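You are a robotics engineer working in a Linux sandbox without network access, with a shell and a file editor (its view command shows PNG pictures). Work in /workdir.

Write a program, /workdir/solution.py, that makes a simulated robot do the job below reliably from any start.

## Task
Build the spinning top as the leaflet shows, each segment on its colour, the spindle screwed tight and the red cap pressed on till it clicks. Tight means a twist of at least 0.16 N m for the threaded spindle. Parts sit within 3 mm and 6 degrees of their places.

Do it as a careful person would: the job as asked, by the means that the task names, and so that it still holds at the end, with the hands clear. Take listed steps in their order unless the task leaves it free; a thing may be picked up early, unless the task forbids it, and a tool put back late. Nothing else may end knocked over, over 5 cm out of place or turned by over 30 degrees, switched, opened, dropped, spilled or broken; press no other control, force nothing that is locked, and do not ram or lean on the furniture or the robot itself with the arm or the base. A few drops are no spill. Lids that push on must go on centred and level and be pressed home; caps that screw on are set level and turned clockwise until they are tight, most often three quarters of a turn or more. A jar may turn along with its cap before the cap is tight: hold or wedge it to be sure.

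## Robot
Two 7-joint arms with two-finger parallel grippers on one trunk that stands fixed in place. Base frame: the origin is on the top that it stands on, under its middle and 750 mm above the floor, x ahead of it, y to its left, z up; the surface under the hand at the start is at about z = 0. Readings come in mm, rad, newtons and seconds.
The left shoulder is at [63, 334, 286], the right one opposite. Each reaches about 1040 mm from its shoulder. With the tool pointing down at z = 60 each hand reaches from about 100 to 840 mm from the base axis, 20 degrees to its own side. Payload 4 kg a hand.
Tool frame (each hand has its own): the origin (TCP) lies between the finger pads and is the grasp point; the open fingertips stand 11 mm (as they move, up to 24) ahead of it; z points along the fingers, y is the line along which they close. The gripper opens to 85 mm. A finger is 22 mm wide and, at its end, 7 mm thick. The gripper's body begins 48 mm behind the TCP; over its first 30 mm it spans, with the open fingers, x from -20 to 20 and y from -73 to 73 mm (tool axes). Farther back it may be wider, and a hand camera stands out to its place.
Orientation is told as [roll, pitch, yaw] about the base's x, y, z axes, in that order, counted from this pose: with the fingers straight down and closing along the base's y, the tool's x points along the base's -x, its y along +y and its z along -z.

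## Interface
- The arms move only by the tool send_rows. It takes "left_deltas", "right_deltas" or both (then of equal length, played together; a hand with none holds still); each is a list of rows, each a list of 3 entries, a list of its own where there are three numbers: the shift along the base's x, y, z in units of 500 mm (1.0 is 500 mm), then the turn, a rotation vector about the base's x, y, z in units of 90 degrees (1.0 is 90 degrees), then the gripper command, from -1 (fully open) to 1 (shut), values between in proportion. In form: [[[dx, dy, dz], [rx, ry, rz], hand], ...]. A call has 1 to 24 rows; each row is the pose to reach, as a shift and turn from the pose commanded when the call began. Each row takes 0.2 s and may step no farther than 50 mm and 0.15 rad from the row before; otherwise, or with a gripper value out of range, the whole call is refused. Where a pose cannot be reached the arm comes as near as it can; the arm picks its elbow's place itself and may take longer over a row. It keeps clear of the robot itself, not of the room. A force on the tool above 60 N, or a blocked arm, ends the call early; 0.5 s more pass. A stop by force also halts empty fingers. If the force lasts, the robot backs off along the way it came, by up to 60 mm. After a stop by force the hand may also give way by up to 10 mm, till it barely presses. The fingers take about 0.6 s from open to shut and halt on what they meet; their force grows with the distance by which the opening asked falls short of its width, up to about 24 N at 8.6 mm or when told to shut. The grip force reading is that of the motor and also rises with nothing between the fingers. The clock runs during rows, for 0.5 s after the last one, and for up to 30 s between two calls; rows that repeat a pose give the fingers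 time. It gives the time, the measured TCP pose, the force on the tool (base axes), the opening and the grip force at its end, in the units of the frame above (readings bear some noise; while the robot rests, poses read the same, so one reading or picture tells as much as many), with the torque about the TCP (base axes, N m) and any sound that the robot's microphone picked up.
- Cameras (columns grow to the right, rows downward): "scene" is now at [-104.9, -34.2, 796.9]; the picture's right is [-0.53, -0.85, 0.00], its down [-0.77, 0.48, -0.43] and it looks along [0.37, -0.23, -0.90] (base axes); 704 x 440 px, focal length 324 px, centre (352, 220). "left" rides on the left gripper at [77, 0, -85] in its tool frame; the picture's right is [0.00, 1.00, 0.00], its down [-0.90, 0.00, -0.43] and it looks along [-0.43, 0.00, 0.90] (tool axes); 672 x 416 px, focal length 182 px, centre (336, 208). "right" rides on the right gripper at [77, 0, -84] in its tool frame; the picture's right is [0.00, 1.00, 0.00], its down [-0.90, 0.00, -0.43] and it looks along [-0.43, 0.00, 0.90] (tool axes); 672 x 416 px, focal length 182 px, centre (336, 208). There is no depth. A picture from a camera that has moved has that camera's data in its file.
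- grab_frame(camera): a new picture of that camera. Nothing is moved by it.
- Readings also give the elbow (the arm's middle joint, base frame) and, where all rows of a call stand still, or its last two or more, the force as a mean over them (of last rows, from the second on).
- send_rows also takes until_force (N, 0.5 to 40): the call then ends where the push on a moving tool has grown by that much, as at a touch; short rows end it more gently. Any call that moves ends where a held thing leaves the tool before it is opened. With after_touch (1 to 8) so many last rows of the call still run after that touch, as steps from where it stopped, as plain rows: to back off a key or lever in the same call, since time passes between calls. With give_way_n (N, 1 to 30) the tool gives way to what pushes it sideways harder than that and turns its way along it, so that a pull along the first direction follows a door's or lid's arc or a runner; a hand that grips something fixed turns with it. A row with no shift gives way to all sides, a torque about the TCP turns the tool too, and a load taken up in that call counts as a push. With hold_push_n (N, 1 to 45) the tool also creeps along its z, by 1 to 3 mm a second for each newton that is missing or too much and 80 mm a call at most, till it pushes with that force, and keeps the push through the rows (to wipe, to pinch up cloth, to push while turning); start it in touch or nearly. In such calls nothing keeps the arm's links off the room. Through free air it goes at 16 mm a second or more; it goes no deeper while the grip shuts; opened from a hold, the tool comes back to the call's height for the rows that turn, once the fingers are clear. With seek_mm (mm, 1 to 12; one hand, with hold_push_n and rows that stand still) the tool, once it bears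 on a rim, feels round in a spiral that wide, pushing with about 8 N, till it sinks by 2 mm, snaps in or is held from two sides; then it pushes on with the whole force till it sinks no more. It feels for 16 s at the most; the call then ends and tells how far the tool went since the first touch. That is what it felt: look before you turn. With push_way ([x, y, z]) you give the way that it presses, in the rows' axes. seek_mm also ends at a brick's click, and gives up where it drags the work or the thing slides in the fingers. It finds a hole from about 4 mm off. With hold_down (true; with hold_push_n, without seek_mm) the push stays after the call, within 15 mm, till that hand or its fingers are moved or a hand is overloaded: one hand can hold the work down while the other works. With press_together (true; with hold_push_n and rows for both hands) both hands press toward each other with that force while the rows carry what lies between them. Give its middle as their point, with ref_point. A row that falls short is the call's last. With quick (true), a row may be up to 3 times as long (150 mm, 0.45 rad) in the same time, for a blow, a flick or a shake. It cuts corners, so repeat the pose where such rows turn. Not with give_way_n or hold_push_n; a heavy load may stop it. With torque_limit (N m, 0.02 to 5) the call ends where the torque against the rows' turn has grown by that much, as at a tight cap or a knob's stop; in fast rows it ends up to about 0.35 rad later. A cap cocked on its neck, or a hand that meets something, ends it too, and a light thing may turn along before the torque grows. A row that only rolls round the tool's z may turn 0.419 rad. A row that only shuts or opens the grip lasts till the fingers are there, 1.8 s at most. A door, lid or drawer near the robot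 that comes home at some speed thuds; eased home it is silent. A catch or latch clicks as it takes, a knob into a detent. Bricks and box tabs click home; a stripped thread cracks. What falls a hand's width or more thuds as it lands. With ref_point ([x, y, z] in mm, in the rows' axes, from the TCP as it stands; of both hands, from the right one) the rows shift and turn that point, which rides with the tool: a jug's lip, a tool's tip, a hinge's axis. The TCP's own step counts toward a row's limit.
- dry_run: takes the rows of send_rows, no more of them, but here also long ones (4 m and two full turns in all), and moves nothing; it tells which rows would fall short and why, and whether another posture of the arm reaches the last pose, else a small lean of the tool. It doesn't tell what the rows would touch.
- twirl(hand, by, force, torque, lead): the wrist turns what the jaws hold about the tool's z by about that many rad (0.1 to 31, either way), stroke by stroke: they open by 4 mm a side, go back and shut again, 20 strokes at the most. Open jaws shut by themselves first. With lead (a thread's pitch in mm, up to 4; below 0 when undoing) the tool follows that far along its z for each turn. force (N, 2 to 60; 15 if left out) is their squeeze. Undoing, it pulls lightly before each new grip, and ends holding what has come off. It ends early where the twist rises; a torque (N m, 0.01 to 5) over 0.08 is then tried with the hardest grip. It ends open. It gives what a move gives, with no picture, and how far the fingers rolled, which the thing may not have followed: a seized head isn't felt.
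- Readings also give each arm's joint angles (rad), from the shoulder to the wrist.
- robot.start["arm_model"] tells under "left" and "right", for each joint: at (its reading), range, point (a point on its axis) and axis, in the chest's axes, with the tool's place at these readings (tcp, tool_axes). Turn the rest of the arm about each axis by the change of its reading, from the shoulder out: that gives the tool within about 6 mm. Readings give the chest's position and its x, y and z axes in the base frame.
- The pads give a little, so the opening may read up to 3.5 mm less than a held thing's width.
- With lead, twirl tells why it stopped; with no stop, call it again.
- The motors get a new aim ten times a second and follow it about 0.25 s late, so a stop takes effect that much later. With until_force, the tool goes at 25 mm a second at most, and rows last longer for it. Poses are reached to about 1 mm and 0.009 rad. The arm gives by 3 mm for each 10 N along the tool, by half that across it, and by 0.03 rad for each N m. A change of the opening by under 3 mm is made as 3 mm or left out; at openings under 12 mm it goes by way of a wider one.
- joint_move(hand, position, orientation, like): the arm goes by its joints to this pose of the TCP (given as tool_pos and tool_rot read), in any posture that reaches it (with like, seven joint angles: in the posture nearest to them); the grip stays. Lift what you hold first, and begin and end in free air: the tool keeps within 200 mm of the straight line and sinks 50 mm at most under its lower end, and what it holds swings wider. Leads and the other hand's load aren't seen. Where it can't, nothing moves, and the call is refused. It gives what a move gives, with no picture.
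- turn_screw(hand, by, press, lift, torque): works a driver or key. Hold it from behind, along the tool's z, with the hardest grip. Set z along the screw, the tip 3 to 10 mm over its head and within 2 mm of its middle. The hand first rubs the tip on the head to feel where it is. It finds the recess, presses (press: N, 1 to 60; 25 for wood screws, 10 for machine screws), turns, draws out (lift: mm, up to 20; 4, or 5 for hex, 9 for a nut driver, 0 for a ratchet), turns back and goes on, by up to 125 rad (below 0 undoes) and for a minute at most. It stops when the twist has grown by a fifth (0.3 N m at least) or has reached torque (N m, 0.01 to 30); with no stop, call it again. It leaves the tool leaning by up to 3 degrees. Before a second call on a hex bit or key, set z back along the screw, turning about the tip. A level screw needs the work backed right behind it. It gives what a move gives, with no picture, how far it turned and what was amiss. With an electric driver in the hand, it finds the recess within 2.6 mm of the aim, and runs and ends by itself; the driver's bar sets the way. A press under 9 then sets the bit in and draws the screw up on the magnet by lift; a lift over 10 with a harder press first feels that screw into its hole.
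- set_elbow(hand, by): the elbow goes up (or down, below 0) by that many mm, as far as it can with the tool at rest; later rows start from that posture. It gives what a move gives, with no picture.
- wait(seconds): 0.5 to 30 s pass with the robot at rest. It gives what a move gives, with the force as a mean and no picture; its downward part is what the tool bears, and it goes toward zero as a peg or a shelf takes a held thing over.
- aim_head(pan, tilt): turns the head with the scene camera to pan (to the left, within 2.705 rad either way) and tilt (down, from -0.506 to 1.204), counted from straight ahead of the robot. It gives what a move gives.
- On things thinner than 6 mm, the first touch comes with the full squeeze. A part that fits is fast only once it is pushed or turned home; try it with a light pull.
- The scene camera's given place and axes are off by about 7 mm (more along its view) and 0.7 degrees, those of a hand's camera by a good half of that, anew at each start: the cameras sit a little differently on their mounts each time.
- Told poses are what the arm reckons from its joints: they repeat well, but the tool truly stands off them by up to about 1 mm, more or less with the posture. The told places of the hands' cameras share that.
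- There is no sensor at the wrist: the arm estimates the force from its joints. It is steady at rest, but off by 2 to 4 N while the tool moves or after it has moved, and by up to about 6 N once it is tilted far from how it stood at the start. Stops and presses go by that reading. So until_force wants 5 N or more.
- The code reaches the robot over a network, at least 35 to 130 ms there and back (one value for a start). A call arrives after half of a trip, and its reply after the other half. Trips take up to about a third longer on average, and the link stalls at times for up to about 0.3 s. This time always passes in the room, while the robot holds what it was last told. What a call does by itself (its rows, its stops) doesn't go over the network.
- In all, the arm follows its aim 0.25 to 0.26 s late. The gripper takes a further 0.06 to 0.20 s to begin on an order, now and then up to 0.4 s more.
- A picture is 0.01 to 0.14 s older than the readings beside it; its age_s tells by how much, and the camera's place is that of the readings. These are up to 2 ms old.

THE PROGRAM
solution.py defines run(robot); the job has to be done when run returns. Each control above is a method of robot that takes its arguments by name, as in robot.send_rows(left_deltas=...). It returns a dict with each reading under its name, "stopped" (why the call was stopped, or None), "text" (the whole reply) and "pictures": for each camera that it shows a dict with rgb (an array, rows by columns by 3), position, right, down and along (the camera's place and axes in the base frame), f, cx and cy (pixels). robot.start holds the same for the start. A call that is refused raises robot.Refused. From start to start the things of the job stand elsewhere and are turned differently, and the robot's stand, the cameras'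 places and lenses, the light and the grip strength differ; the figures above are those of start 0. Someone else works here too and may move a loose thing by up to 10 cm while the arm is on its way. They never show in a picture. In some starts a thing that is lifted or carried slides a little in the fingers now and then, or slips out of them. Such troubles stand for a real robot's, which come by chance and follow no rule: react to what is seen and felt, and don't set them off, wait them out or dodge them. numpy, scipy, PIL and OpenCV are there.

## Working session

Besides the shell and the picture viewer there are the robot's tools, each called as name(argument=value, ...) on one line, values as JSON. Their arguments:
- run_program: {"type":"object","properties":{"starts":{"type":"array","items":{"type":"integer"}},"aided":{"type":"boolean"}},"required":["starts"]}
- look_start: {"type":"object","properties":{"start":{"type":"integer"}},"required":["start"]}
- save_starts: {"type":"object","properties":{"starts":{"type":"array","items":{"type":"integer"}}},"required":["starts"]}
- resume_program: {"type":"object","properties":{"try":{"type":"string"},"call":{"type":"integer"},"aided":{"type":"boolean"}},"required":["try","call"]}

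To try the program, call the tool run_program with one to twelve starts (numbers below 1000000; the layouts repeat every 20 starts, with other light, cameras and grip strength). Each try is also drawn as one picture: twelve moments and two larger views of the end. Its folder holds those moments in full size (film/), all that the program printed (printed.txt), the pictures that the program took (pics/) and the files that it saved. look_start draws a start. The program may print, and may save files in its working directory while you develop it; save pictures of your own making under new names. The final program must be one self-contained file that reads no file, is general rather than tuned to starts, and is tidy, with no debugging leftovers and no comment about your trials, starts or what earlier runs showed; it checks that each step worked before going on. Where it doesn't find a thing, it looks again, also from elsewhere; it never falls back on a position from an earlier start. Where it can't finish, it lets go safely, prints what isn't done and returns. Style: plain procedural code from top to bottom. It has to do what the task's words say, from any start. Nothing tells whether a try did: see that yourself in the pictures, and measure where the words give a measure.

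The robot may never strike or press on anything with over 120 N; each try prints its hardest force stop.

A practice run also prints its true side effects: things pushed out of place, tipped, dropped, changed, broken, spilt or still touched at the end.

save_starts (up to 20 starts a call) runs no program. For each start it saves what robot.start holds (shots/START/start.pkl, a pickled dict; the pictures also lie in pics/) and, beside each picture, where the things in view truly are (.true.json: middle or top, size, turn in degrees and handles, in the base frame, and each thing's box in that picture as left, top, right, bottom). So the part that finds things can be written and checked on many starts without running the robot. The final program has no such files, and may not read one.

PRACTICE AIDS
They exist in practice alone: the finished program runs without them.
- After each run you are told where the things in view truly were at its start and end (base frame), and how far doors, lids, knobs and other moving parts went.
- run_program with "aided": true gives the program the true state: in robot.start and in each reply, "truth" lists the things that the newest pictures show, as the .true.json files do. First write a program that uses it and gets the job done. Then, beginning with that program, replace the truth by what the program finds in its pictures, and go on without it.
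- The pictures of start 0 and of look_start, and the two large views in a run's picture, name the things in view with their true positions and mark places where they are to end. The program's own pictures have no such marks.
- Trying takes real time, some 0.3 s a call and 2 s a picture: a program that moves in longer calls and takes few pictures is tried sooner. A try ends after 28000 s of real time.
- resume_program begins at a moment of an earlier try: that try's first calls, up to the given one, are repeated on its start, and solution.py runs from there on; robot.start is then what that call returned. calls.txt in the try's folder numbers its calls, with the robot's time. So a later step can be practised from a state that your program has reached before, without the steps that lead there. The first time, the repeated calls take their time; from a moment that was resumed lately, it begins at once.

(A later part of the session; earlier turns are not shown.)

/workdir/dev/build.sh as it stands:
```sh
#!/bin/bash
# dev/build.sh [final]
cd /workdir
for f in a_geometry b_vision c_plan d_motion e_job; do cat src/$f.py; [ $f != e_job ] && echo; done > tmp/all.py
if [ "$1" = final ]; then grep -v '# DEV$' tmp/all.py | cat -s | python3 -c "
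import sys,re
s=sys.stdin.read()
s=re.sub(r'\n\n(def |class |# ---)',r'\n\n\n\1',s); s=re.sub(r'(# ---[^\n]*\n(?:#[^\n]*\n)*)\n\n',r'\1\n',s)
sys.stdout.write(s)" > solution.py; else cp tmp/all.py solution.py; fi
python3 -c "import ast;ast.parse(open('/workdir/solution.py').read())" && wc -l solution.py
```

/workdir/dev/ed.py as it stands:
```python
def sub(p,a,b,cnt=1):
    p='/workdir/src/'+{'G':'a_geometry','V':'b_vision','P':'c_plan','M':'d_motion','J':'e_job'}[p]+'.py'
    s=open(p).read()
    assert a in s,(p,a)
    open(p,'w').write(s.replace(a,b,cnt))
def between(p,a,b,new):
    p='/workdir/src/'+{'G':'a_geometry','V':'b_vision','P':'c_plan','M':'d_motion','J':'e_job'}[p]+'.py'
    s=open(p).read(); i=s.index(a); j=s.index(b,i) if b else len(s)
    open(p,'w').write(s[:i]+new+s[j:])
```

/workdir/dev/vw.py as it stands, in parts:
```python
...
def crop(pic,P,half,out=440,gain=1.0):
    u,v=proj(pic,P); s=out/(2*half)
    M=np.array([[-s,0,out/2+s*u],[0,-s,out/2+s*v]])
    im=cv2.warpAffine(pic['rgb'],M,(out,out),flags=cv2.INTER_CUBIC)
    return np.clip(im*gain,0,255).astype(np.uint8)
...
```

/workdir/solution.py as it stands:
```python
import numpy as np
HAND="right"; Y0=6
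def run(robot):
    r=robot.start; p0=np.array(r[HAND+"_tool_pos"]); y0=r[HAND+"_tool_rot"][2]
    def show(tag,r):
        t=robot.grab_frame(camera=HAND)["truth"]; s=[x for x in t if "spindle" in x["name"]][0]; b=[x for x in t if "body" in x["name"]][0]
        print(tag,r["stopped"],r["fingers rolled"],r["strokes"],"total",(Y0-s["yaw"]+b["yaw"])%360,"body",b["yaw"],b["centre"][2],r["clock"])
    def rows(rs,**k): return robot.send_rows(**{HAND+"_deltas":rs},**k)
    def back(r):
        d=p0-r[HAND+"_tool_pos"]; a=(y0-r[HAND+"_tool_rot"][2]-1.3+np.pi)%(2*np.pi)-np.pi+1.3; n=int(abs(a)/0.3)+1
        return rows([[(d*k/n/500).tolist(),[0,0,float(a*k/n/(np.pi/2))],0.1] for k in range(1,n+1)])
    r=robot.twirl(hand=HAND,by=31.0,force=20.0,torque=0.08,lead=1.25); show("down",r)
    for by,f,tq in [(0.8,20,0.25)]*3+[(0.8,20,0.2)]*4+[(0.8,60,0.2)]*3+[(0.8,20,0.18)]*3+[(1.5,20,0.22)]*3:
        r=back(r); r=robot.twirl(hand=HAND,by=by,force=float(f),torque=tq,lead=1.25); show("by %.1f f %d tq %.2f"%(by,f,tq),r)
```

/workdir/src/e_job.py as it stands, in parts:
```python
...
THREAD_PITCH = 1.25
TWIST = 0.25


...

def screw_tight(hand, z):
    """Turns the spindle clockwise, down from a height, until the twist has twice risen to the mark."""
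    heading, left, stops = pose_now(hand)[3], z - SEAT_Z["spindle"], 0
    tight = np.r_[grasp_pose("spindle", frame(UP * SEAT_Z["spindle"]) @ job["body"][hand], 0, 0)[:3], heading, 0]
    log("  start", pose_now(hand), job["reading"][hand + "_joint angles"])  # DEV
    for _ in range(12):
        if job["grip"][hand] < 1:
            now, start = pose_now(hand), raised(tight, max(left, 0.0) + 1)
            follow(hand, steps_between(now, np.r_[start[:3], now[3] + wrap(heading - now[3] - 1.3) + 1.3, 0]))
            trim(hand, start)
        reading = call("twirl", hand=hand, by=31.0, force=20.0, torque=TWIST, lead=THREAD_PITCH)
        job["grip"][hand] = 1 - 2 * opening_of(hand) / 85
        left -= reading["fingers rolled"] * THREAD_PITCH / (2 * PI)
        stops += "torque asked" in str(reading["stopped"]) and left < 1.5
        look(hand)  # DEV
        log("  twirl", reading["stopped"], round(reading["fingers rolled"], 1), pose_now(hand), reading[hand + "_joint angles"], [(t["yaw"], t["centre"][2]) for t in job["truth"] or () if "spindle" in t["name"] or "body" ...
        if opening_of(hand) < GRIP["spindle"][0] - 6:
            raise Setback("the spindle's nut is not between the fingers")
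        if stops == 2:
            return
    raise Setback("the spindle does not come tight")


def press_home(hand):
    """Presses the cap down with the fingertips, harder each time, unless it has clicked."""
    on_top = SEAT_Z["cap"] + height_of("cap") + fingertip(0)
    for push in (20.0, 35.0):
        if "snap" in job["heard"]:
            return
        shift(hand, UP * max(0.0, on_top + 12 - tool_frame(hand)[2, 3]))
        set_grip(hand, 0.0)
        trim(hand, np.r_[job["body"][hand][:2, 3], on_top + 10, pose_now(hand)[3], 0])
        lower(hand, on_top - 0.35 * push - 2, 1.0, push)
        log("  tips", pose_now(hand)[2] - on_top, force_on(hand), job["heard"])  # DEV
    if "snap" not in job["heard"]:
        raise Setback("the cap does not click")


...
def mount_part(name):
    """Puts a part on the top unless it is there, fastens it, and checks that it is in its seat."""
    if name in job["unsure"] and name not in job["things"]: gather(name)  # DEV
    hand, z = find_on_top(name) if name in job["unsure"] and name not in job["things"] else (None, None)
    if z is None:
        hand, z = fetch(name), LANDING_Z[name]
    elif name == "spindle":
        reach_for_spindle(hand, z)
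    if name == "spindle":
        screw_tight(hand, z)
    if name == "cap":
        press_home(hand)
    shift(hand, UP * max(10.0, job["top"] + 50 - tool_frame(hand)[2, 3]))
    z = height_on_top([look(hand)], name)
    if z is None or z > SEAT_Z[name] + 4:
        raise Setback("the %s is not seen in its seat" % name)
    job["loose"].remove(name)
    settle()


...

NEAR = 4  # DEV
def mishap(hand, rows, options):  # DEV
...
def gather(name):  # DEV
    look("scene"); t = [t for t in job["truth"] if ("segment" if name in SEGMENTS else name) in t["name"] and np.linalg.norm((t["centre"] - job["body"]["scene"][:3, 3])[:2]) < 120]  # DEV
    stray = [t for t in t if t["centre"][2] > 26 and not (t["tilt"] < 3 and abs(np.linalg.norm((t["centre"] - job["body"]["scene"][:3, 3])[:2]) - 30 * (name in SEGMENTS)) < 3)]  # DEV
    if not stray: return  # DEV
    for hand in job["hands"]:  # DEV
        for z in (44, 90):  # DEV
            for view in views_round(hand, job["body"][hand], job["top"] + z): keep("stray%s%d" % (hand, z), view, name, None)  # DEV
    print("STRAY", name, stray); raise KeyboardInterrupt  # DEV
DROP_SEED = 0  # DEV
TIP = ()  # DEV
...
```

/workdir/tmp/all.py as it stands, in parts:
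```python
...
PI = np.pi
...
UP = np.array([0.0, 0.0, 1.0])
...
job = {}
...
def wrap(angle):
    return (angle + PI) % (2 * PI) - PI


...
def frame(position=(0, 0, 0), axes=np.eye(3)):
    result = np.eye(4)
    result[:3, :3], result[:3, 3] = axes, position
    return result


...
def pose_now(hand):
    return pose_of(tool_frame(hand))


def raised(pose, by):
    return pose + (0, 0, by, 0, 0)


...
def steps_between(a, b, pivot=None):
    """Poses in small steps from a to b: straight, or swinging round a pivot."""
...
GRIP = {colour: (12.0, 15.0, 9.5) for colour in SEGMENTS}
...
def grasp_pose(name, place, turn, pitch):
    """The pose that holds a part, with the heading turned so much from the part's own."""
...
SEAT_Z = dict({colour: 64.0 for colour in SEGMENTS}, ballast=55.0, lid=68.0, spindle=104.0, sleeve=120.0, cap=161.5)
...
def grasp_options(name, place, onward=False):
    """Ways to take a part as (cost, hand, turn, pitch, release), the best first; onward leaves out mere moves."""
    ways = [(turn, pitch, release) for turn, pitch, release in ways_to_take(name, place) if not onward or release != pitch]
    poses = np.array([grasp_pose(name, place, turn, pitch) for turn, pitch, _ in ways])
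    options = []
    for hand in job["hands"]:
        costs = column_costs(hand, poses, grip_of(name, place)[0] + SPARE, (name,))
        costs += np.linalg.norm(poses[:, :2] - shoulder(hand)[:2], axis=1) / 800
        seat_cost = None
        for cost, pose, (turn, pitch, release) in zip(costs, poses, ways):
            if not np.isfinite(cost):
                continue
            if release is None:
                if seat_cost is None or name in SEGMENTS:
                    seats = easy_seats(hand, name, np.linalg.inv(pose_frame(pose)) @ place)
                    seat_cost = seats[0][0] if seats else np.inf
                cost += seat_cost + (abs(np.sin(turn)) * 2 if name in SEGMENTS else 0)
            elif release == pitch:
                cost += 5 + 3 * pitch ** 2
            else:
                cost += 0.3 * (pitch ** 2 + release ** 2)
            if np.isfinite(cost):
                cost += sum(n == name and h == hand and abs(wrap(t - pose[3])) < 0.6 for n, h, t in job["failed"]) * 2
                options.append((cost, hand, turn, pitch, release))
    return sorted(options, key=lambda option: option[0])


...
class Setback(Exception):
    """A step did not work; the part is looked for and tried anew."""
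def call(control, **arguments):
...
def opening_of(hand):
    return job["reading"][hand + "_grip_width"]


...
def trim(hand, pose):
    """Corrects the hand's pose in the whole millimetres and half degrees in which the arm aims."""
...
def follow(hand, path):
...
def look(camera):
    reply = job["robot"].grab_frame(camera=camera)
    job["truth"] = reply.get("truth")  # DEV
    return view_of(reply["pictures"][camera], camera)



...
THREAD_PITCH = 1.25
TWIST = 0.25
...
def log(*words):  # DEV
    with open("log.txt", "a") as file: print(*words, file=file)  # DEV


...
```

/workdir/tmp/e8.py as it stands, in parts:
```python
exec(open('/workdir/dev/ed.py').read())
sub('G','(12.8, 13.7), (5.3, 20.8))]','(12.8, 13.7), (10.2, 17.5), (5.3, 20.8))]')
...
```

```bash
cd /workdir && python3 - <<'EOF'
exec(open('/workdir/dev/ed.py').read())
between('J','def screw_tight(hand, z):','def press_home(hand):','''def twirl_from(hand, pose, by, torque):
    """Centres open fingers on the nut anew and turns it; returns how far they rolled and whether the twist ended it."""
    if job["grip"][hand] < 1:
        now = pose_now(hand)
        follow(hand, steps_between(now, np.r_[pose[:3], now[3] + wrap(pose[3] - now[3] - 1.3) + 1.3, 0]))
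        trim(hand, pose)
    reading = call("twirl", hand=hand, by=by, force=20.0, torque=torque, lead=THREAD_PITCH)
    job["grip"][hand] = 1 - 2 * opening_of(hand) / 85
    look(hand)  # DEV
    log("  twirl", torque, reading["stopped"], round(reading["fingers rolled"], 1), pose_now(hand), reading[hand + "_joint angles"], [(t["yaw"], t["centre"][2]) for t in job["truth"] or () if "spindle" in t["name"] or "body" in t["name"]])  # DEV
    if opening_of(hand) < GRIP["spindle"][0] - 6:
        raise Setback("the spindle's nut is not between the fingers")
    return reading["fingers rolled"], "torque asked" in str(reading["stopped"])


def screw_tight(hand, z):
    """Runs the spindle down from a height, then tightens it in short strokes until the twist has ended two of them.

    Where the fingers slip on the nut, a little less twist is asked for, but never less than LEAST_TWIST.
    """
    seat = frame(UP * SEAT_Z["spindle"]) @ job["body"][hand]
    pose = np.r_[grasp_pose("spindle", seat, 0, 0)[:3], pose_now(hand)[3], 0]
    left, snug, twist, stops = z - SEAT_Z["spindle"], False, TWIST, 0
    log("  start", pose_now(hand), job["reading"][hand + "_joint angles"])  # DEV
    for _ in range(18):
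        by, torque = (0.8, twist) if snug else (31.0, SNUG_TWIST)
        rolled, stopped = twirl_from(hand, raised(pose, max(left, 0.0) + 1), by, torque)
        left -= rolled * THREAD_PITCH / (2 * PI)
        if snug and left < 1.5:
            stops += stopped
            twist = twist if stopped else max(twist - 0.02, LEAST_TWIST)
        else:
            snug = stopped
        if stops == 2:
            return
    raise Setback("the spindle does not come tight")


''')
sub('J','TWIST = 0.25\n','# Twists in N m: where the spindle first sits snugly, what it is tightened to, and the least that will do.\nSNUG_TWIST, TWIST, LEAST_TWIST = 0.08, 0.25, 0.19\n')
sub('P','''if not onward or release != pitch]
''','''if not onward or release != pitch]
    if not ways:
        return []
''')
sub('J','NEAR = 4  # DEV','NEAR = 0  # DEV')
sub('J','''    if name in job["unsure"] and name not in job["things"]: gather(name)  # DEV''','''    if GATHER and name in job["unsure"] and name not in job["things"]: gather(name)  # DEV''')
sub('J','DROP_SEED = 0  # DEV','GATHER = 0  # DEV\nDROP_SEED = 0  # DEV')
EOF
dev/build.sh final && grep -n "DEV\|log(\|keep(\|truth\|slide log" solution.py; sed -n 1,40p solution.py; tail -40 solution.py; cp -r src tmp/src_ctx8a
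```

```text
1748 solution.py
203:# Hue ranges in the plane of log(R/G), log(B/G), with the mat's colour at the origin.
280:    logs = np.log(cv2.GaussianBlur(view["rgb"], (0, 0), 0.8) + 6)
283:    some = some[(np.hypot(spots[..., 0] - 250, spots[..., 1]) < 750) & (some[..., 1] > np.log(45))]
"""Builds the spinning top: ballast, three segments, lid, spindle, sleeve, cap.

Lengths are in mm, angles in rad. A frame is a 4 x 4 matrix in the base frame.
A part's own frame has its origin in the middle of its underside (under the
knob for a segment) and z along its axis.
"""
import cv2
import numpy as np
from scipy.spatial.transform import Rotation

PI = np.pi
HANDS = ("left", "right")
SIDE = {"left": 1.0, "right": -1.0}
FINGERS_DOWN = np.diag([-1.0, 1.0, -1.0])
UP = np.array([0.0, 0.0, 1.0])

SEGMENTS = ("red", "yellow", "blue")
ORDER = ("ballast",) + SEGMENTS + ("lid", "spindle", "sleeve", "cap")

# The body: its colour patches, counted anticlockwise from the red one, and its rim.
FLOOR_Z, RIM_Z, RIM_RADIUS, POST_Z = 64.3, 74.3, 51.85, 116.0
PATCH = np.array([[45.7, 0], [30.9, 21.65], [22.5, 16.9], [30.4, 0], [22.5, -16.9], [30.9, -21.65]])
SEGMENT_SEAT = 25.8
LEAFLET_WIDTH, LEAFLET_DEPTH, LEAFLET_HEIGHT = 420.0, 193.0, 265.0

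# What the program knows: the robot, its last reading and all that it has seen.
job = {}


# ---------------------------------------------------------------- geometry

def wrap(angle):
    return (angle + PI) % (2 * PI) - PI


def turn_z(angle):
    c, s = np.cos(angle), np.sin(angle)
    return np.array([[c, -s, 0], [s, c, 0], [0, 0, 1.0]])


    """Tries a step until it works; after each setback it does what then names."""
    for _ in range(tries):
        try:
            step(*arguments)
            return True
        except Setback as setback:
            print("Setback:", setback)
            job["failed"] += [job.pop("attempt")] if "attempt" in job else []
            if then and not persist(3, then):
                break
    return False


def begin(robot):
    job.clear()
    job.update({"robot": robot, "reading": robot.start, "arm model": robot.start["arm_model"], "heard": "",
                "top": POST_Z, "away": set(HANDS), "grip": dict.fromkeys(HANDS, -1.0), "holding": None,
                "jaw middle": {hand: np.array([0.0, 0.15]) for hand in HANDS},
                "loose": list(ORDER), "things": {}, "mistakes": [], "unsure": set(), "failed": []})
    job["camera in tool"] = {hand: np.linalg.inv(tool_frame(hand)) @ told_frame(robot.start["pictures"][hand])
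                             for hand in HANDS}


def let_go_here():
    """Lowers what is still held until it rests on something, and opens the fingers."""
    hand = job["holding"][0]
    lower(hand, 20.0, 4.0)
    let_go(hand)


def run(robot):
    begin(robot)
    if persist(3, survey):
        for name in ORDER:
            if not persist(12, mount_part, name, then=withdraw):
                break
        if not persist(2, withdraw) and job["holding"]:
            persist(1, let_go_here)
            persist(2, withdraw)
    print("Not done: " + ", ".join(job["loose"]) if job["loose"] else "The top is built.")
```

```bash
cd /workdir && wc -l solution.py && grep -c DEV solution.py; grep -n "def twirl_from\|if not ways\|SNUG_TWIST" solution.py; ls tmp/src_ctx8a; ls runs | tail -3
```

```text
1748 solution.py
0
961:    if not ways:
1492:SNUG_TWIST, TWIST, LEAST_TWIST = 0.08, 0.25, 0.19
1573:def twirl_from(hand, pose, by, torque):
1595:        by, torque = (0.8, twist) if snug else (31.0, SNUG_TWIST)
a_geometry.py
b_vision.py
c_plan.py
d_motion.py
e_job.py
029_start11
030_start11
031_start11
```

run_program(starts=[100,101,102,103,104,105,106,107,108,109,110,111], aided=false)

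```text
start 100: the program ran to its end; ended at 1076 s after 751 calls; force stops 0; side effects: none; picture: runs/032_start100/film.png
truly, at the start (base frame, mm): ballast weight middle [348.0, -49.0, 13.0], turned 8.0 degrees; colour segment middle [109.0, 35.0, 10.0], turned 129.0 degrees; colour segment middle [283.0, 63.0, 10.0], turned 38.0 degrees; colour segment middle [93.0, -158.0, 10.0], turned 132.0 degrees; dome lid middle [347.0, -358.0, 18.0], turned 121.0 degrees; grip sleeve middle [179.0, -634.0, 19.0], turned -9.0 degrees; threaded spindle middle [487.0, -425.0, 10.0], turned -148.0 degrees; end cap middle [239.0, -639.0, 11.0], turned 13.0 degrees; leaflet middle [550.0, -92.0, 133.0], turned -88.0 degrees; spinning top body middle [293.0, -190.0, 62.0], turned -90.0 degrees; wafer cone middle [387.0, -932.0, 49.0], turned -90.0 degrees; wafer rim middle [277.0, -915.0, 9.0], turned -98.0 degrees
truly, at the end (base frame, mm): ballast weight middle [292.0, -190.0, 68.0], turned 115.0 degrees; colour segment middle [109.0, 35.0, 10.0], turned 129.0 degrees; colour segment middle [283.0, 63.0, 10.0], turned 38.0 degrees; colour segment middle [93.0, -158.0, 10.0], turned 132.0 degrees; dome lid middle [347.0, -358.0, 18.0], turned 121.0 degrees; grip sleeve middle [179.0, -634.0, 19.0], turned -9.0 degrees; threaded spindle middle [487.0, -425.0, 10.0], turned -148.0 degrees; end cap middle [239.0, -639.0, 11.0], turned 13.0 degrees
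Setback: the ballast is not seen in its seat
Setback: the ballast is not where it was seen
Setback: the ballast is not to be seen
Setback: the ballast is not where it was seen
Setback: the ballast is not to be seen
Setback: the ballast is not where it was seen
Setback: the ballast is not to be seen
Setback: the ballast is not where it was seen
Setback: the ballast is not to be seen
Setback: the ballast is not where it was seen
Setback: the ballast is not to be seen
Setback: the ballast is not where it was seen
Not done: ballast, red, yellow, blue, lid, spindle, sleeve, cap

start 101: the program ran to its end; ended at 1086 s after 592 calls; force stops 0; side effects: none; picture: runs/032_start101/film.png
truly, at the start (base frame, mm): ballast weight middle [259.0, 285.0, 13.0], turned -94.0 degrees; colour segment middle [343.0, 124.0, 10.0], turned 68.0 degrees; colour segment middle [353.0, 206.0, 10.0], turned 100.0 degrees; colour segment middle [79.0, 75.0, 10.0], turned 80.0 degrees; dome lid middle [249.0, -194.0, 18.0], turned -48.0 degrees; grip sleeve middle [186.0, 37.0, 19.0], turned -27.0 degrees; threaded spindle middle [419.0, -372.0, 10.0], turned -29.0 degrees; end cap middle [185.0, -395.0, 11.0], turned -60.0 degrees; spinning top body middle [293.0, -40.0, 62.0], turned -90.0 degrees; leaflet middle [550.0, -47.0, 133.0], turned -85.0 degrees
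truly, at the end (base frame, mm): colour segment middle [292.0, -70.0, 74.0], turned -91.0 degrees; colour segment middle [319.0, -26.0, 74.0], turned 28.0 degrees; colour segment middle [267.0, -24.0, 74.0], turned 148.0 degrees; dome lid middle [293.0, -40.0, 86.0], turned 88.0 degrees; grip sleeve middle [293.0, -40.0, 139.0], turned -146.0 degrees; threaded spindle middle [293.0, -40.0, 137.0], turned 60.0 degrees; end cap middle [293.0, -40.0, 172.0], turned -77.0 degrees; wafer cone middle [387.0, -782.0, 49.0], turned -90.0 degrees; wafer rim middle [277.0, -765.0, 9.0], turned -98.0 degrees
Setback: the red slipped out of the fingers
Setback: the yellow slipped out of the fingers
Setback: the cap slipped out of the fingers
The top is built.

start 102: the program ran to its end; ended at 696 s after 339 calls; force stops 0; side effects: none; picture: runs/032_start102/film.png
truly, at the start (base frame, mm): ballast weight middle [387.0, 185.0, 13.0], turned -157.0 degrees; colour segment middle [422.0, 286.0, 10.0], turned 49.0 degrees; colour segment middle [185.0, 346.0, 10.0], turned -138.0 degrees; colour segment middle [62.0, 122.0, 10.0], turned -140.0 degrees; dome lid middle [338.0, -146.0, 18.0], turned -53.0 degrees; grip sleeve middle [284.0, 114.0, 19.0], turned 17.0 degrees; threaded spindle middle [106.0, -106.0, 10.0], turned 26.0 degrees; end cap middle [366.0, -344.0, 11.0], turned 107.0 degrees; spinning top body middle [293.0, 10.0, 62.0], turned -90.0 degrees; leaflet middle [537.0, -25.0, 133.0], turned -90.0 degrees
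truly, at the end (base frame, mm): ballast weight middle [294.0, 10.0, 69.0], turned -54.0 degrees; colour segment middle [292.0, -20.0, 75.0], turned -92.0 degrees; colour segment middle [319.0, 24.0, 74.0], turned 28.0 degrees; colour segment middle [268.0, 26.0, 75.0], turned 148.0 degrees; dome lid middle [293.0, 10.0, 86.0], turned 89.0 degrees; grip sleeve middle [293.0, 10.0, 139.0], turned 1.0 degrees; threaded spindle middle [293.0, 10.0, 137.0], turned -61.0 degrees; end cap middle [293.0, 10.0, 172.0], turned -40.0 degrees; wafer cone middle [387.0, -732.0, 49.0], turned -90.0 degrees; wafer rim middle [277.0, -715.0, 9.0], turned -98.0 degrees; wafer cone middle [387.0, -800.0, 49.0], turned -90.0 degrees
The top is built.

start 103: the program ran to its end; ended at 779 s after 393 calls; force stops 0; side effects: none; picture: runs/032_start103/film.png
truly, at the start (base frame, mm): ballast weight middle [324.0, 330.0, 13.0], turned -86.0 degrees; colour segment middle [137.0, 471.0, 10.0], turned 44.0 degrees; colour segment middle [187.0, 141.0, 10.0], turned 20.0 degrees; colour segment middle [315.0, 244.0, 10.0], turned -23.0 degrees; dome lid middle [306.0, -64.0, 18.0], turned -68.0 degrees; grip sleeve middle [237.0, -177.0, 19.0], turned -92.0 degrees; threaded spindle middle [180.0, -20.0, 10.0], turned -165.0 degrees; end cap middle [171.0, -276.0, 11.0], turned 59.0 degrees; spinning top body middle [293.0, 110.0, 62.0], turned -90.0 degrees; leaflet middle [574.0, 147.0, 133.0], turned -86.0 degrees
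truly, at the end (base frame, mm): ballast weight middle [293.0, 109.0, 69.0], turned -39.0 degrees; colour segment middle [292.0, 80.0, 75.0], turned -92.0 degrees; colour segment middle [319.0, 124.0, 75.0], turned 28.0 degrees; colour segment middle [268.0, 126.0, 74.0], turned 148.0 degrees; dome lid middle [293.0, 110.0, 86.0], turned -152.0 degrees; grip sleeve middle [292.0, 110.0, 139.0], turned 59.0 degrees; threaded spindle middle [293.0, 110.0, 137.0], turned 36.0 degrees; end cap middle [293.0, 110.0, 172.0], turned 32.0 degrees; wafer cone middle [387.0, -632.0, 49.0], turned -90.0 degrees; wafer rim middle [277.0, -615.0, 9.0], turned -98.0 degrees; wafer cone middle [387.0, -700.0, 49.0], turned -90.0 degrees; wooden cone stand middle [387.0, -700.0, 33.0], turned -90.0 degrees; wafer cone middle [387.0, -768.0, 49.0], turned -90.0 degrees
The top is built.

start 104: the program ran to its end; ended at 794 s after 396 calls; force stops 0; side effects: none; picture: runs/032_start104/film.png
truly, at the start (base frame, mm): ballast weight middle [326.0, 278.0, 13.0], turned 11.0 degrees; colour segment middle [412.0, 384.0, 10.0], turned 122.0 degrees; colour segment middle [192.0, 333.0, 10.0], turned 115.0 degrees; colour segment middle [125.0, 121.0, 10.0], turned -114.0 degrees; dome lid middle [250.0, -51.0, 18.0], turned 117.0 degrees; grip sleeve middle [274.0, -170.0, 19.0], turned -9.0 degrees; threaded spindle middle [302.0, -301.0, 10.0], turned -143.0 degrees; end cap middle [347.0, -227.0, 11.0], turned -62.0 degrees; leaflet middle [518.0, 49.0, 133.0], turned -77.0 degrees; spinning top body middle [243.0, 110.0, 62.0], turned -90.0 degrees
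truly, at the end (base frame, mm): ballast weight middle [243.0, 110.0, 68.0], turned 154.0 degrees; colour segment middle [242.0, 80.0, 74.0], turned -91.0 degrees; colour segment middle [270.0, 124.0, 74.0], turned 29.0 degrees; colour segment middle [218.0, 125.0, 74.0], turned 148.0 degrees; dome lid middle [243.0, 110.0, 86.0], turned -92.0 degrees; grip sleeve middle [243.0, 110.0, 139.0], turned 124.0 degrees; threaded spindle middle [243.0, 110.0, 137.0], turned -4.0 degrees; end cap middle [243.0, 110.0, 172.0], turned 70.0 degrees; wafer cone middle [337.0, -632.0, 49.0], turned -90.0 degrees; wafer cone middle [337.0, -700.0, 49.0], turned -90.0 degrees; wafer rim middle [227.0, -615.0, 9.0], turned -98.0 degrees; wooden cone stand middle [337.0, -700.0, 33.0], turned -90.0 degrees; wafer cone middle [337.0, -768.0, 49.0], turned -90.0 degrees
The top is built.

start 105: the program ran to its end; ended at 741 s after 373 calls; force stops 0; side effects: none; picture: runs/032_start105/film.png
truly, at the start (base frame, mm): ballast weight middle [379.0, 275.0, 13.0], turned -48.0 degrees; colour segment middle [249.0, 312.0, 10.0], turned -143.0 degrees; colour segment middle [405.0, 391.0, 10.0], turned -120.0 degrees; colour segment middle [263.0, 455.0, 10.0], turned -52.0 degrees; dome lid middle [373.0, -48.0, 18.0], turned -18.0 degrees; grip sleeve middle [246.0, -148.0, 19.0], turned -13.0 degrees; threaded spindle middle [160.0, 68.0, 10.0], turned -56.0 degrees; end cap middle [364.0, -172.0, 11.0], turned 160.0 degrees; spinning top body middle [293.0, 110.0, 62.0], turned -90.0 degrees; leaflet middle [576.0, 101.0, 133.0], turned -93.0 degrees
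truly, at the end (base frame, mm): ballast weight middle [293.0, 111.0, 68.0], turned 55.0 degrees; colour segment middle [292.0, 81.0, 74.0], turned -92.0 degrees; colour segment middle [319.0, 125.0, 74.0], turned 28.0 degrees; colour segment middle [268.0, 126.0, 75.0], turned 148.0 degrees; dome lid middle [293.0, 110.0, 86.0], turned -92.0 degrees; grip sleeve middle [294.0, 110.0, 139.0], turned 125.0 degrees; threaded spindle middle [293.0, 110.0, 137.0], turned 9.0 degrees; end cap middle [293.0, 110.0, 172.0], turned -67.0 degrees; wafer cone middle [387.0, -632.0, 49.0], turned -90.0 degrees; wafer rim middle [277.0, -615.0, 9.0], turned -98.0 degrees; wafer cone middle [387.0, -700.0, 49.0], turned -90.0 degrees; wooden cone stand middle [387.0, -700.0, 33.0], turned -90.0 degrees; wafer cone middle [387.0, -768.0, 49.0], turned -90.0 degrees
The top is built.

start 106: the program ran to its end; ended at 895 s after 448 calls; force stops 0; side effects: none; picture: runs/032_start106/film.png
truly, at the start (base frame, mm): ballast weight middle [170.0, 300.0, 13.0], turned 121.0 degrees; colour segment middle [329.0, 473.0, 10.0], turned 143.0 degrees; colour segment middle [95.0, 197.0, 10.0], turned -172.0 degrees; colour segment middle [298.0, 255.0, 10.0], turned 95.0 degrees; dome lid middle [528.0, -287.0, 18.0], turned -90.0 degrees; grip sleeve middle [325.0, -168.0, 19.0], turned -144.0 degrees; threaded spindle middle [219.0, -21.0, 10.0], turned 111.0 degrees; end cap middle [246.0, -141.0, 11.0], turned -32.0 degrees; leaflet middle [518.0, 162.0, 133.0], turned -79.0 degrees; spinning top body middle [293.0, 60.0, 62.0], turned -90.0 degrees
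truly, at the end (base frame, mm): ballast weight middle [293.0, 59.0, 68.0], turned -125.0 degrees; colour segment middle [292.0, 30.0, 74.0], turned -90.0 degrees; colour segment middle [319.0, 75.0, 74.0], turned 30.0 degrees; colour segment middle [267.0, 75.0, 74.0], turned 149.0 degrees; dome lid middle [293.0, 60.0, 86.0], turned 29.0 degrees; grip sleeve middle [294.0, 60.0, 139.0], turned -2.0 degrees; threaded spindle middle [293.0, 60.0, 137.0], turned 45.0 degrees; end cap middle [293.0, 60.0, 172.0], turned -78.0 degrees; wafer cone middle [387.0, -682.0, 49.0], turned -90.0 degrees; wafer rim middle [277.0, -665.0, 9.0], turned -98.0 degrees; wafer cone middle [387.0, -750.0, 49.0], turned -90.0 degrees; wooden cone stand middle [387.0, -750.0, 33.0], turned -90.0 degrees; wafer cone middle [387.0, -818.0, 49.0], turned -90.0 degrees
Setback: the cap slipped out of the fingers
The top is built.

start 107: the program ran to its end; ended at 1129 s after 621 calls; force stops 0; side effects: none; picture: runs/032_start107/film.png
truly, at the start (base frame, mm): ballast weight middle [273.0, 209.0, 13.0], turned -172.0 degrees; colour segment middle [173.0, 201.0, 10.0], turned -148.0 degrees; colour segment middle [275.0, 311.0, 10.0], turned 57.0 degrees; colour segment middle [225.0, 419.0, 10.0], turned 60.0 degrees; dome lid middle [129.0, -113.0, 18.0], turned 115.0 degrees; grip sleeve middle [257.0, -250.0, 19.0], turned 111.0 degrees; threaded spindle middle [346.0, -83.0, 10.0], turned -22.0 degrees; end cap middle [148.0, -309.0, 11.0], turned 69.0 degrees; leaflet middle [516.0, 62.0, 133.0], turned -89.0 degrees; spinning top body middle [243.0, 60.0, 62.0], turned -90.0 degrees
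truly, at the end (base frame, mm): ballast weight middle [243.0, 60.0, 68.0], turned -63.0 degrees; colour segment middle [243.0, 30.0, 74.0], turned -91.0 degrees; colour segment middle [270.0, 75.0, 74.0], turned 29.0 degrees; colour segment middle [218.0, 75.0, 74.0], turned 149.0 degrees; dome lid middle [243.0, 60.0, 86.0], turned -91.0 degrees; grip sleeve middle [243.0, 60.0, 139.0], turned -128.0 degrees; threaded spindle middle [243.0, 60.0, 137.0], turned 84.0 degrees; end cap middle [243.0, 60.0, 172.0], turned -7.0 degrees; wafer cone middle [337.0, -682.0, 49.0], turned -90.0 degrees; wafer cone middle [337.0, -750.0, 49.0], turned -90.0 degrees; wafer rim middle [227.0, -665.0, 9.0], turned -98.0 degrees; wooden cone stand middle [337.0, -750.0, 33.0], turned -90.0 degrees; wafer cone middle [337.0, -818.0, 49.0], turned -90.0 degrees
Setback: the ballast slipped out of the fingers
Setback: the yellow slipped out of the fingers
Setback: the cap slipped out of the fingers
The top is built.

start 108: the program ran to its end; ended at 749 s after 367 calls; force stops 0; side effects: none; picture: runs/032_start108/film.png
truly, at the start (base frame, mm): ballast weight middle [174.0, 323.0, 13.0], turned -120.0 degrees; colour segment middle [102.0, 465.0, 10.0], turned -158.0 degrees; colour segment middle [314.0, 362.0, 10.0], turned -135.0 degrees; colour segment middle [259.0, -27.0, 10.0], turned -140.0 degrees; dome lid middle [65.0, -170.0, 18.0], turned -84.0 degrees; grip sleeve middle [209.0, 49.0, 19.0], turned -123.0 degrees; threaded spindle middle [307.0, -180.0, 10.0], turned -56.0 degrees; end cap middle [288.0, -251.0, 11.0], turned 5.0 degrees; leaflet middle [495.0, 187.0, 133.0], turned -94.0 degrees; spinning top body middle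 [243.0, 160.0, 62.0], turned -90.0 degrees
truly, at the end (base frame, mm): ballast weight middle [243.0, 161.0, 69.0], turned -7.0 degrees; colour segment middle [242.0, 130.0, 74.0], turned -92.0 degrees; colour segment middle [269.0, 174.0, 75.0], turned 29.0 degrees; colour segment middle [218.0, 176.0, 75.0], turned 148.0 degrees; dome lid middle [243.0, 160.0, 86.0], turned 88.0 degrees; grip sleeve middle [243.0, 160.0, 139.0], turned 28.0 degrees; threaded spindle middle [243.0, 160.0, 137.0], turned 109.0 degrees; end cap middle [243.0, 160.0, 172.0], turned 138.0 degrees; wafer cone middle [337.0, -582.0, 49.0], turned -90.0 degrees; wafer cone middle [337.0, -650.0, 49.0], turned -90.0 degrees; wafer rim middle [227.0, -565.0, 9.0], turned -98.0 degrees; wooden cone stand middle [337.0, -650.0, 33.0], turned -90.0 degrees; wafer cone middle [337.0, -718.0, 49.0], turned -90.0 degrees
The top is built.

start 109: the program ran to its end; ended at 751 s after 373 calls; force stops 0; side effects: none; picture: runs/032_start109/film.png
truly, at the start (base frame, mm): ballast weight middle [65.0, 133.0, 13.0], turned 54.0 degrees; colour segment middle [164.0, 83.0, 10.0], turned -86.0 degrees; colour segment middle [305.0, 254.0, 10.0], turned 103.0 degrees; colour segment middle [486.0, 245.0, 10.0], turned -117.0 degrees; dome lid middle [164.0, -134.0, 18.0], turned -147.0 degrees; grip sleeve middle [361.0, -269.0, 19.0], turned -37.0 degrees; threaded spindle middle [291.0, -120.0, 10.0], turned 138.0 degrees; end cap middle [306.0, -256.0, 11.0], turned -91.0 degrees; leaflet middle [566.0, -28.0, 133.0], turned -90.0 degrees; spinning top body middle [293.0, 10.0, 62.0], turned -90.0 degrees
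truly, at the end (base frame, mm): ballast weight middle [293.0, 10.0, 68.0], turned -70.0 degrees; colour segment middle [292.0, -20.0, 74.0], turned -91.0 degrees; colour segment middle [320.0, 25.0, 74.0], turned 29.0 degrees; colour segment middle [268.0, 25.0, 74.0], turned 148.0 degrees; dome lid middle [293.0, 10.0, 86.0], turned 28.0 degrees; grip sleeve middle [294.0, 10.0, 139.0], turned 84.0 degrees; threaded spindle middle [293.0, 10.0, 137.0], turned 60.0 degrees; end cap middle [293.0, 10.0, 172.0], turned 33.0 degrees; wafer cone middle [387.0, -732.0, 49.0], turned -90.0 degrees; wafer rim middle [277.0, -715.0, 9.0], turned -98.0 degrees; wafer cone middle [387.0, -800.0, 49.0], turned -90.0 degrees
The top is built.

start 110: the program ran to its end; ended at 937 s after 382 calls; force stops 0; side effects: none; picture: runs/032_start110/film.png
truly, at the start (base frame, mm): ballast weight middle [22.0, 174.0, 13.0], turned 8.0 degrees; colour segment middle [259.0, 217.0, 10.0], turned -3.0 degrees; colour segment middle [132.0, 235.0, 10.0], turned -70.0 degrees; colour segment middle [203.0, 102.0, 10.0], turned -90.0 degrees; dome lid middle [264.0, -422.0, 18.0], turned -169.0 degrees; grip sleeve middle [-68.0, -240.0, 19.0], turned 8.0 degrees; threaded spindle middle [102.0, -126.0, 10.0], turned -97.0 degrees; end cap middle [184.0, -286.0, 11.0], turned 52.0 degrees; leaflet middle [418.0, 40.0, 133.0], turned -96.0 degrees
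truly, at the end (base frame, mm): ballast weight middle [144.0, 10.0, 68.0], turned -113.0 degrees; colour segment middle [144.0, -20.0, 74.0], turned -90.0 degrees; colour segment middle [169.0, 25.0, 74.0], turned 30.0 degrees; colour segment middle [118.0, 25.0, 74.0], turned 150.0 degrees; dome lid middle [143.0, 10.0, 86.0], turned 90.0 degrees; grip sleeve middle [144.0, 10.0, 139.0], turned 118.0 degrees; threaded spindle middle [143.0, 10.0, 137.0], turned -154.0 degrees; end cap middle [143.0, 10.0, 172.0], turned -8.0 degrees; wafer cone middle [237.0, -732.0, 49.0], turned -90.0 degrees; wafer cone middle [237.0, -800.0, 49.0], turned -90.0 degrees; wafer rim middle [127.0, -715.0, 9.0], turned -98.0 degrees; wooden cone stand middle [237.0, -800.0, 33.0], turned -90.0 degrees
The top is built.

start 111: the program ran to its end; ended at 700 s after 341 calls; force stops 0; side effects: none; picture: runs/032_start111/film.png
truly, at the start (base frame, mm): ballast weight middle [389.0, -21.0, 13.0], turned 178.0 degrees; colour segment middle [203.0, 286.0, 10.0], turned -56.0 degrees; colour segment middle [211.0, 130.0, 10.0], turned -167.0 degrees; colour segment middle [306.0, 61.0, 10.0], turned 171.0 degrees; dome lid middle [48.0, -180.0, 18.0], turned 140.0 degrees; grip sleeve middle [308.0, -280.0, 19.0], turned -6.0 degrees; threaded spindle middle [372.0, -342.0, 10.0], turned -106.0 degrees; end cap middle [395.0, -122.0, 11.0], turned -117.0 degrees; leaflet middle [547.0, -87.0, 133.0], turned -86.0 degrees; spinning top body middle [293.0, -90.0, 62.0], turned -90.0 degrees
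truly, at the end (base frame, mm): ballast weight middle [292.0, -90.0, 69.0], turned -136.0 degrees; colour segment middle [291.0, -120.0, 75.0], turned -92.0 degrees; colour segment middle [319.0, -76.0, 75.0], turned 28.0 degrees; colour segment middle [267.0, -74.0, 75.0], turned 148.0 degrees; dome lid middle [293.0, -90.0, 86.0], turned -92.0 degrees; grip sleeve middle [293.0, -90.0, 139.0], turned 115.0 degrees; threaded spindle middle [293.0, -90.0, 137.0], turned 42.0 degrees; end cap middle [293.0, -90.0, 172.0], turned -27.0 degrees
The top is built.
```

```bash
cd /workdir && cp solution.py tmp/solution_v032.py && ls runs/032_start100/pics | grep png | head -50 | tr '\n' ' '; sed -n 1,75p runs/032_start100/calls.txt | cut -c1-150; cat dev/lib.py
```

```text
000_left.png 000_right.png 000_scene.png 001_scene.png 008_scene.png 014_left.png 020_left.png 026_left.png 036_right.png 041_right.png 049_right.png 058_left.png 059_scene.png 065_right.png 066_scene.png 069_scene.png 075_left.png 077_left.png 086_left.png 092_left.png 100_left.png 111_left.png 117_left.png 123_left.png 129_scene.png 132_left.png 133_scene.png 138_right.png 139_scene.png 147_left.png 151_left.png 154_left.png 164_left.png 169_left.png 174_left.png 179_scene.png 182_left.png 183_scene.png 188_right.png 189_scene.png 194_left.png 195_scene.png 201_right.png 202_scene.png 208_right.png 209_scene.png 214_right.png 215_scene.png 220_right.png 221_scene.png 1 0.1 s grab_frame
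2 1.2 s send_rows
3 8.8 s joint_move
4 16.4 s joint_move
5 18.1 s aim_head
6 18.2 s grab_frame
7 19.9 s send_rows
8 20.0 s dry_run
9 22.9 s send_rows
10 25.5 s send_rows
11 25.7 s grab_frame
12 25.8 s dry_run
13 28.9 s send_rows
14 31.7 s send_rows
15 33.6 s set_elbow
16 33.7 s grab_frame
17 33.9 s dry_run
18 36.5 s send_rows
19 39.1 s send_rows
20 40.5 s set_elbow
21 40.6 s grab_frame
22 40.8 s dry_run
23 44.6 s send_rows
24 48.2 s send_rows
25 49.2 s send_rows
26 49.4 s dry_run
27 51.8 s send_rows
28 54.0 s send_rows
29 54.1 s grab_frame
30 54.3 s dry_run
31 56.9 s send_rows
32 59.6 s send_rows
33 59.7 s grab_frame
34 59.8 s dry_run
35 62.5 s send_rows
36 63.7 s set_elbow
37 66.3 s send_rows
38 69.6 s set_elbow
39 69.7 s grab_frame
40 69.9 s dry_run
41 73.7 s send_rows
42 77.5 s send_rows
43 79.8 s joint_move
44 83.2 s dry_run
45 85.6 s send_rows
46 85.7 s grab_frame
47 86.2 s grab_frame
48 86.7 s dry_run
49 89.0 s send_rows
50 89.1 s dry_run
51 92.2 s send_rows
52 92.3 s grab_frame
53 92.8 s grab_frame
54 93.4 s dry_run
55 96.5 s send_rows
56 96.6 s grab_frame
57 98.7 s send_rows
58 98.8 s dry_run
59 102.5 s send_rows
60 105.9 s send_rows
61 106.0 s grab_frame
62 107.9 s send_rows
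63 108.0 s grab_frame
64 108.9 s send_rows
65 109.7 s send_rows
66 110.6 s send_rows
67 112.5 s send_rows
68 113.3 s send_rows
69 114.5 s send_rows
70 114.6 s grab_frame
71 115.7 s send_rows
72 115.9 s dry_run
73 119.3 s send_rows
74 122.5 s send_rows
75 122.7 s grab_frame
import sys,json,pickle,time,glob
exec(''.join(open(f'/workdir/src/{n}.py').read() for n in('a_geometry','b_vision','c_plan','d_motion','e_job')))
np.set_printoptions(precision=2,suppress=True,linewidth=200)
from PIL import Image
def draw(view,feats,P,half=40,out=400):
    u,v=project(view,P); s=out/(2*half)
    M=np.array([[s,0,out/2-s*u],[0,s,out/2-s*v]])
    im=np.clip(cv2.warpAffine(view['rgb'],M,(out,out),flags=cv2.INTER_CUBIC)*1.3,0,255).astype(np.uint8)
    for a,b,share,spots,normals,w,kind in edge_samples(view,feats):
        for p in spots: cv2.circle(im,(int(round(p[0]*s+M[0,2])),int(round(p[1]*s+M[1,2]))),1,(255,0,255),-1)
    return im
def sheet(ims,path,cols=4):
    ims=list(ims)
    while len(ims)%cols: ims.append(np.zeros_like(ims[0]))
    Image.fromarray(np.vstack([np.hstack(ims[i:i+cols]) for i in range(0,len(ims),cols)])).save(path)
def pic_view(path,mount=np.zeros(6)):
    j=json.load(open(path.replace('.png','.json'))); rgb=np.array(Image.open(path).convert('RGB')).astype(np.float32)
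    told=frame(j['position'],np.stack([j[k] for k in('right','down','along')],1))
    cam=path.split('_')[-1][:-4]
    return mounted({'rgb':rgb,'told':told,'f':j['f'],'camera':cam,'centre':np.array([j['cx'],j['cy']])-.5,'arms':[],'fingers':[]},np.array(mount,float))

def offline(s):
    d=pickle.load(open(f'/workdir/shots/{s}/start.pkl','rb')); job.clear()
    job.update({'reading':d,'arm model':d['arm_model'],'mount':{c:np.zeros(6) for c in('scene','left','right')},'body':{},'top':116})
    job['camera in tool']={h:np.linalg.inv(tool_frame(h))@told_frame(d['pictures'][h]) for h in HANDS}
    return d
```

```bash
cd /workdir && python3 - <<'EOF'
from PIL import Image
import numpy as np
ims=[Image.open(f'runs/032_start100/pics/{n}_left.png').convert('RGB') for n in ('092','100','111','117')]
ims=[i.crop((236,60,436,260)).resize((600,600),Image.BICUBIC) for i in ims]
Image.fromarray(np.vstack([np.hstack(ims[:2]),np.hstack(ims[2:])])).save('tmp/a.png')
EOF
grep -h "  after" runs/027_*/log.txt runs/026_*/log.txt runs/028_*/log.txt | grep -v "^$" | awk '{print}' | grep "68.0\]\|69.0\]" | cut -c1-100
```

```text
  after [-1.01  0.17 55.  ] 0.4 ('TRUE', [292.0, 10.0, 68.0], -115.0, 0)
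  after [-0.69 -0.42 55.  ] 0.66 ('TRUE', [292.0, 10.0, 68.0], -115.0, 0)
  after [-0.03 -0.24 55.  ] 0.67 ('TRUE', [292.0, 10.0, 68.0], -115.0, 0)
  after [-0.53  0.37 55.  ] 0.74 ('TRUE', [292.0, -90.0, 68.0], -138.0, 0)
  after [-0.51 -0.33 55.  ] 0.78 ('TRUE', [293.0, 111.0, 68.0], -152.0, 0)
  after [-0.44 -0.52 55.  ] 0.88 ('TRUE', [293.0, 210.0, 68.0], -11.0, 0)
  after [ 0.01 -0.05 55.  ] 0.74 ('TRUE', [294.0, 11.0, 68.0], -94.0, 0)
  after [-0.35 -0.12 55.  ] 0.55 ('TRUE', [293.0, 109.0, 68.0], 134.0, 0)
  after [-0.17 -0.77 55.  ] 0.73 ('TRUE', [293.0, 109.0, 68.0], 134.0, 0)
  after [ 0.37 -0.71 55.  ] 0.85 ('TRUE', [293.0, 109.0, 68.0], 134.0, 0)
  after [-0.6  -0.02 55.  ] 0.88 ('TRUE', [293.0, -39.0, 68.0], -152.0, 0)
  after [ 0.1  -0.69 55.  ] 0.85 ('TRUE', [294.0, 10.0, 68.0], -140.0, 0)
  after [-0.    0.49 55.  ] 0.76 ('TRUE', [293.0, -190.0, 68.0], 129.0, 0)
  after [-1.29 -0.54 55.  ] 0.89 ('TRUE', [292.0, -40.0, 68.0], 136.0, 0)
  after [-0.16  0.4  55.  ] 0.57 ('TRUE', [293.0, 9.0, 68.0], -58.0, 0)
  after [ 0.31  0.22 55.  ] 0.69 ('TRUE', [294.0, 110.0, 68.0], -34.0, 0)
  after [-0.17  0.64 55.  ] 0.74 ('TRUE', [293.0, -90.0, 68.0], -177.0, 0)
  after [-0.09 -0.94 55.  ] 0.91 ('TRUE', [293.0, -40.0, 68.0], 137.0, 0)
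  after [-0.35 -1.23 55.  ] 0.88 ('TRUE', [293.0, 10.0, 68.0], -69.0, 0)
  after [ 0.26 -0.03 55.  ] 0.72 ('TRUE', [294.0, -90.0, 68.0], -131.0, 0)
  after [-0.42  0.66 55.  ] 0.66 ('TRUE', [293.0, -190.0, 68.0], -27.0, 0)
  after [-0.51 -1.24 55.  ] 0.78 ('TRUE', [143.0, 9.0, 68.0], 91.0, 0)
  after [-0.89 -0.63 55.  ] 0.89 ('TRUE', [292.0, -90.0, 68.0], -143.0, 0)
  after [-0.74  0.59 55.  ] 0.69 ('TRUE', [293.0, 110.0, 68.0], 62.0, 0)
  after [-0.4  -0.69 55.  ] 0.79 ('TRUE', [293.0, 60.0, 68.0], -122.0, 0)
  after [-0.23 -0.44 55.  ] 0.88 ('TRUE', [243.0, 60.0, 68.0], 50.0, 0)
  after [-0.61 -1.16 55.  ] 0.82 ('TRUE', [242.0, 160.0, 68.0], 0.0, 0)
  after [-0.25 -0.23 55.  ] 0.9 ('TRUE', [293.0, 10.0, 68.0], -72.0, 0)
```

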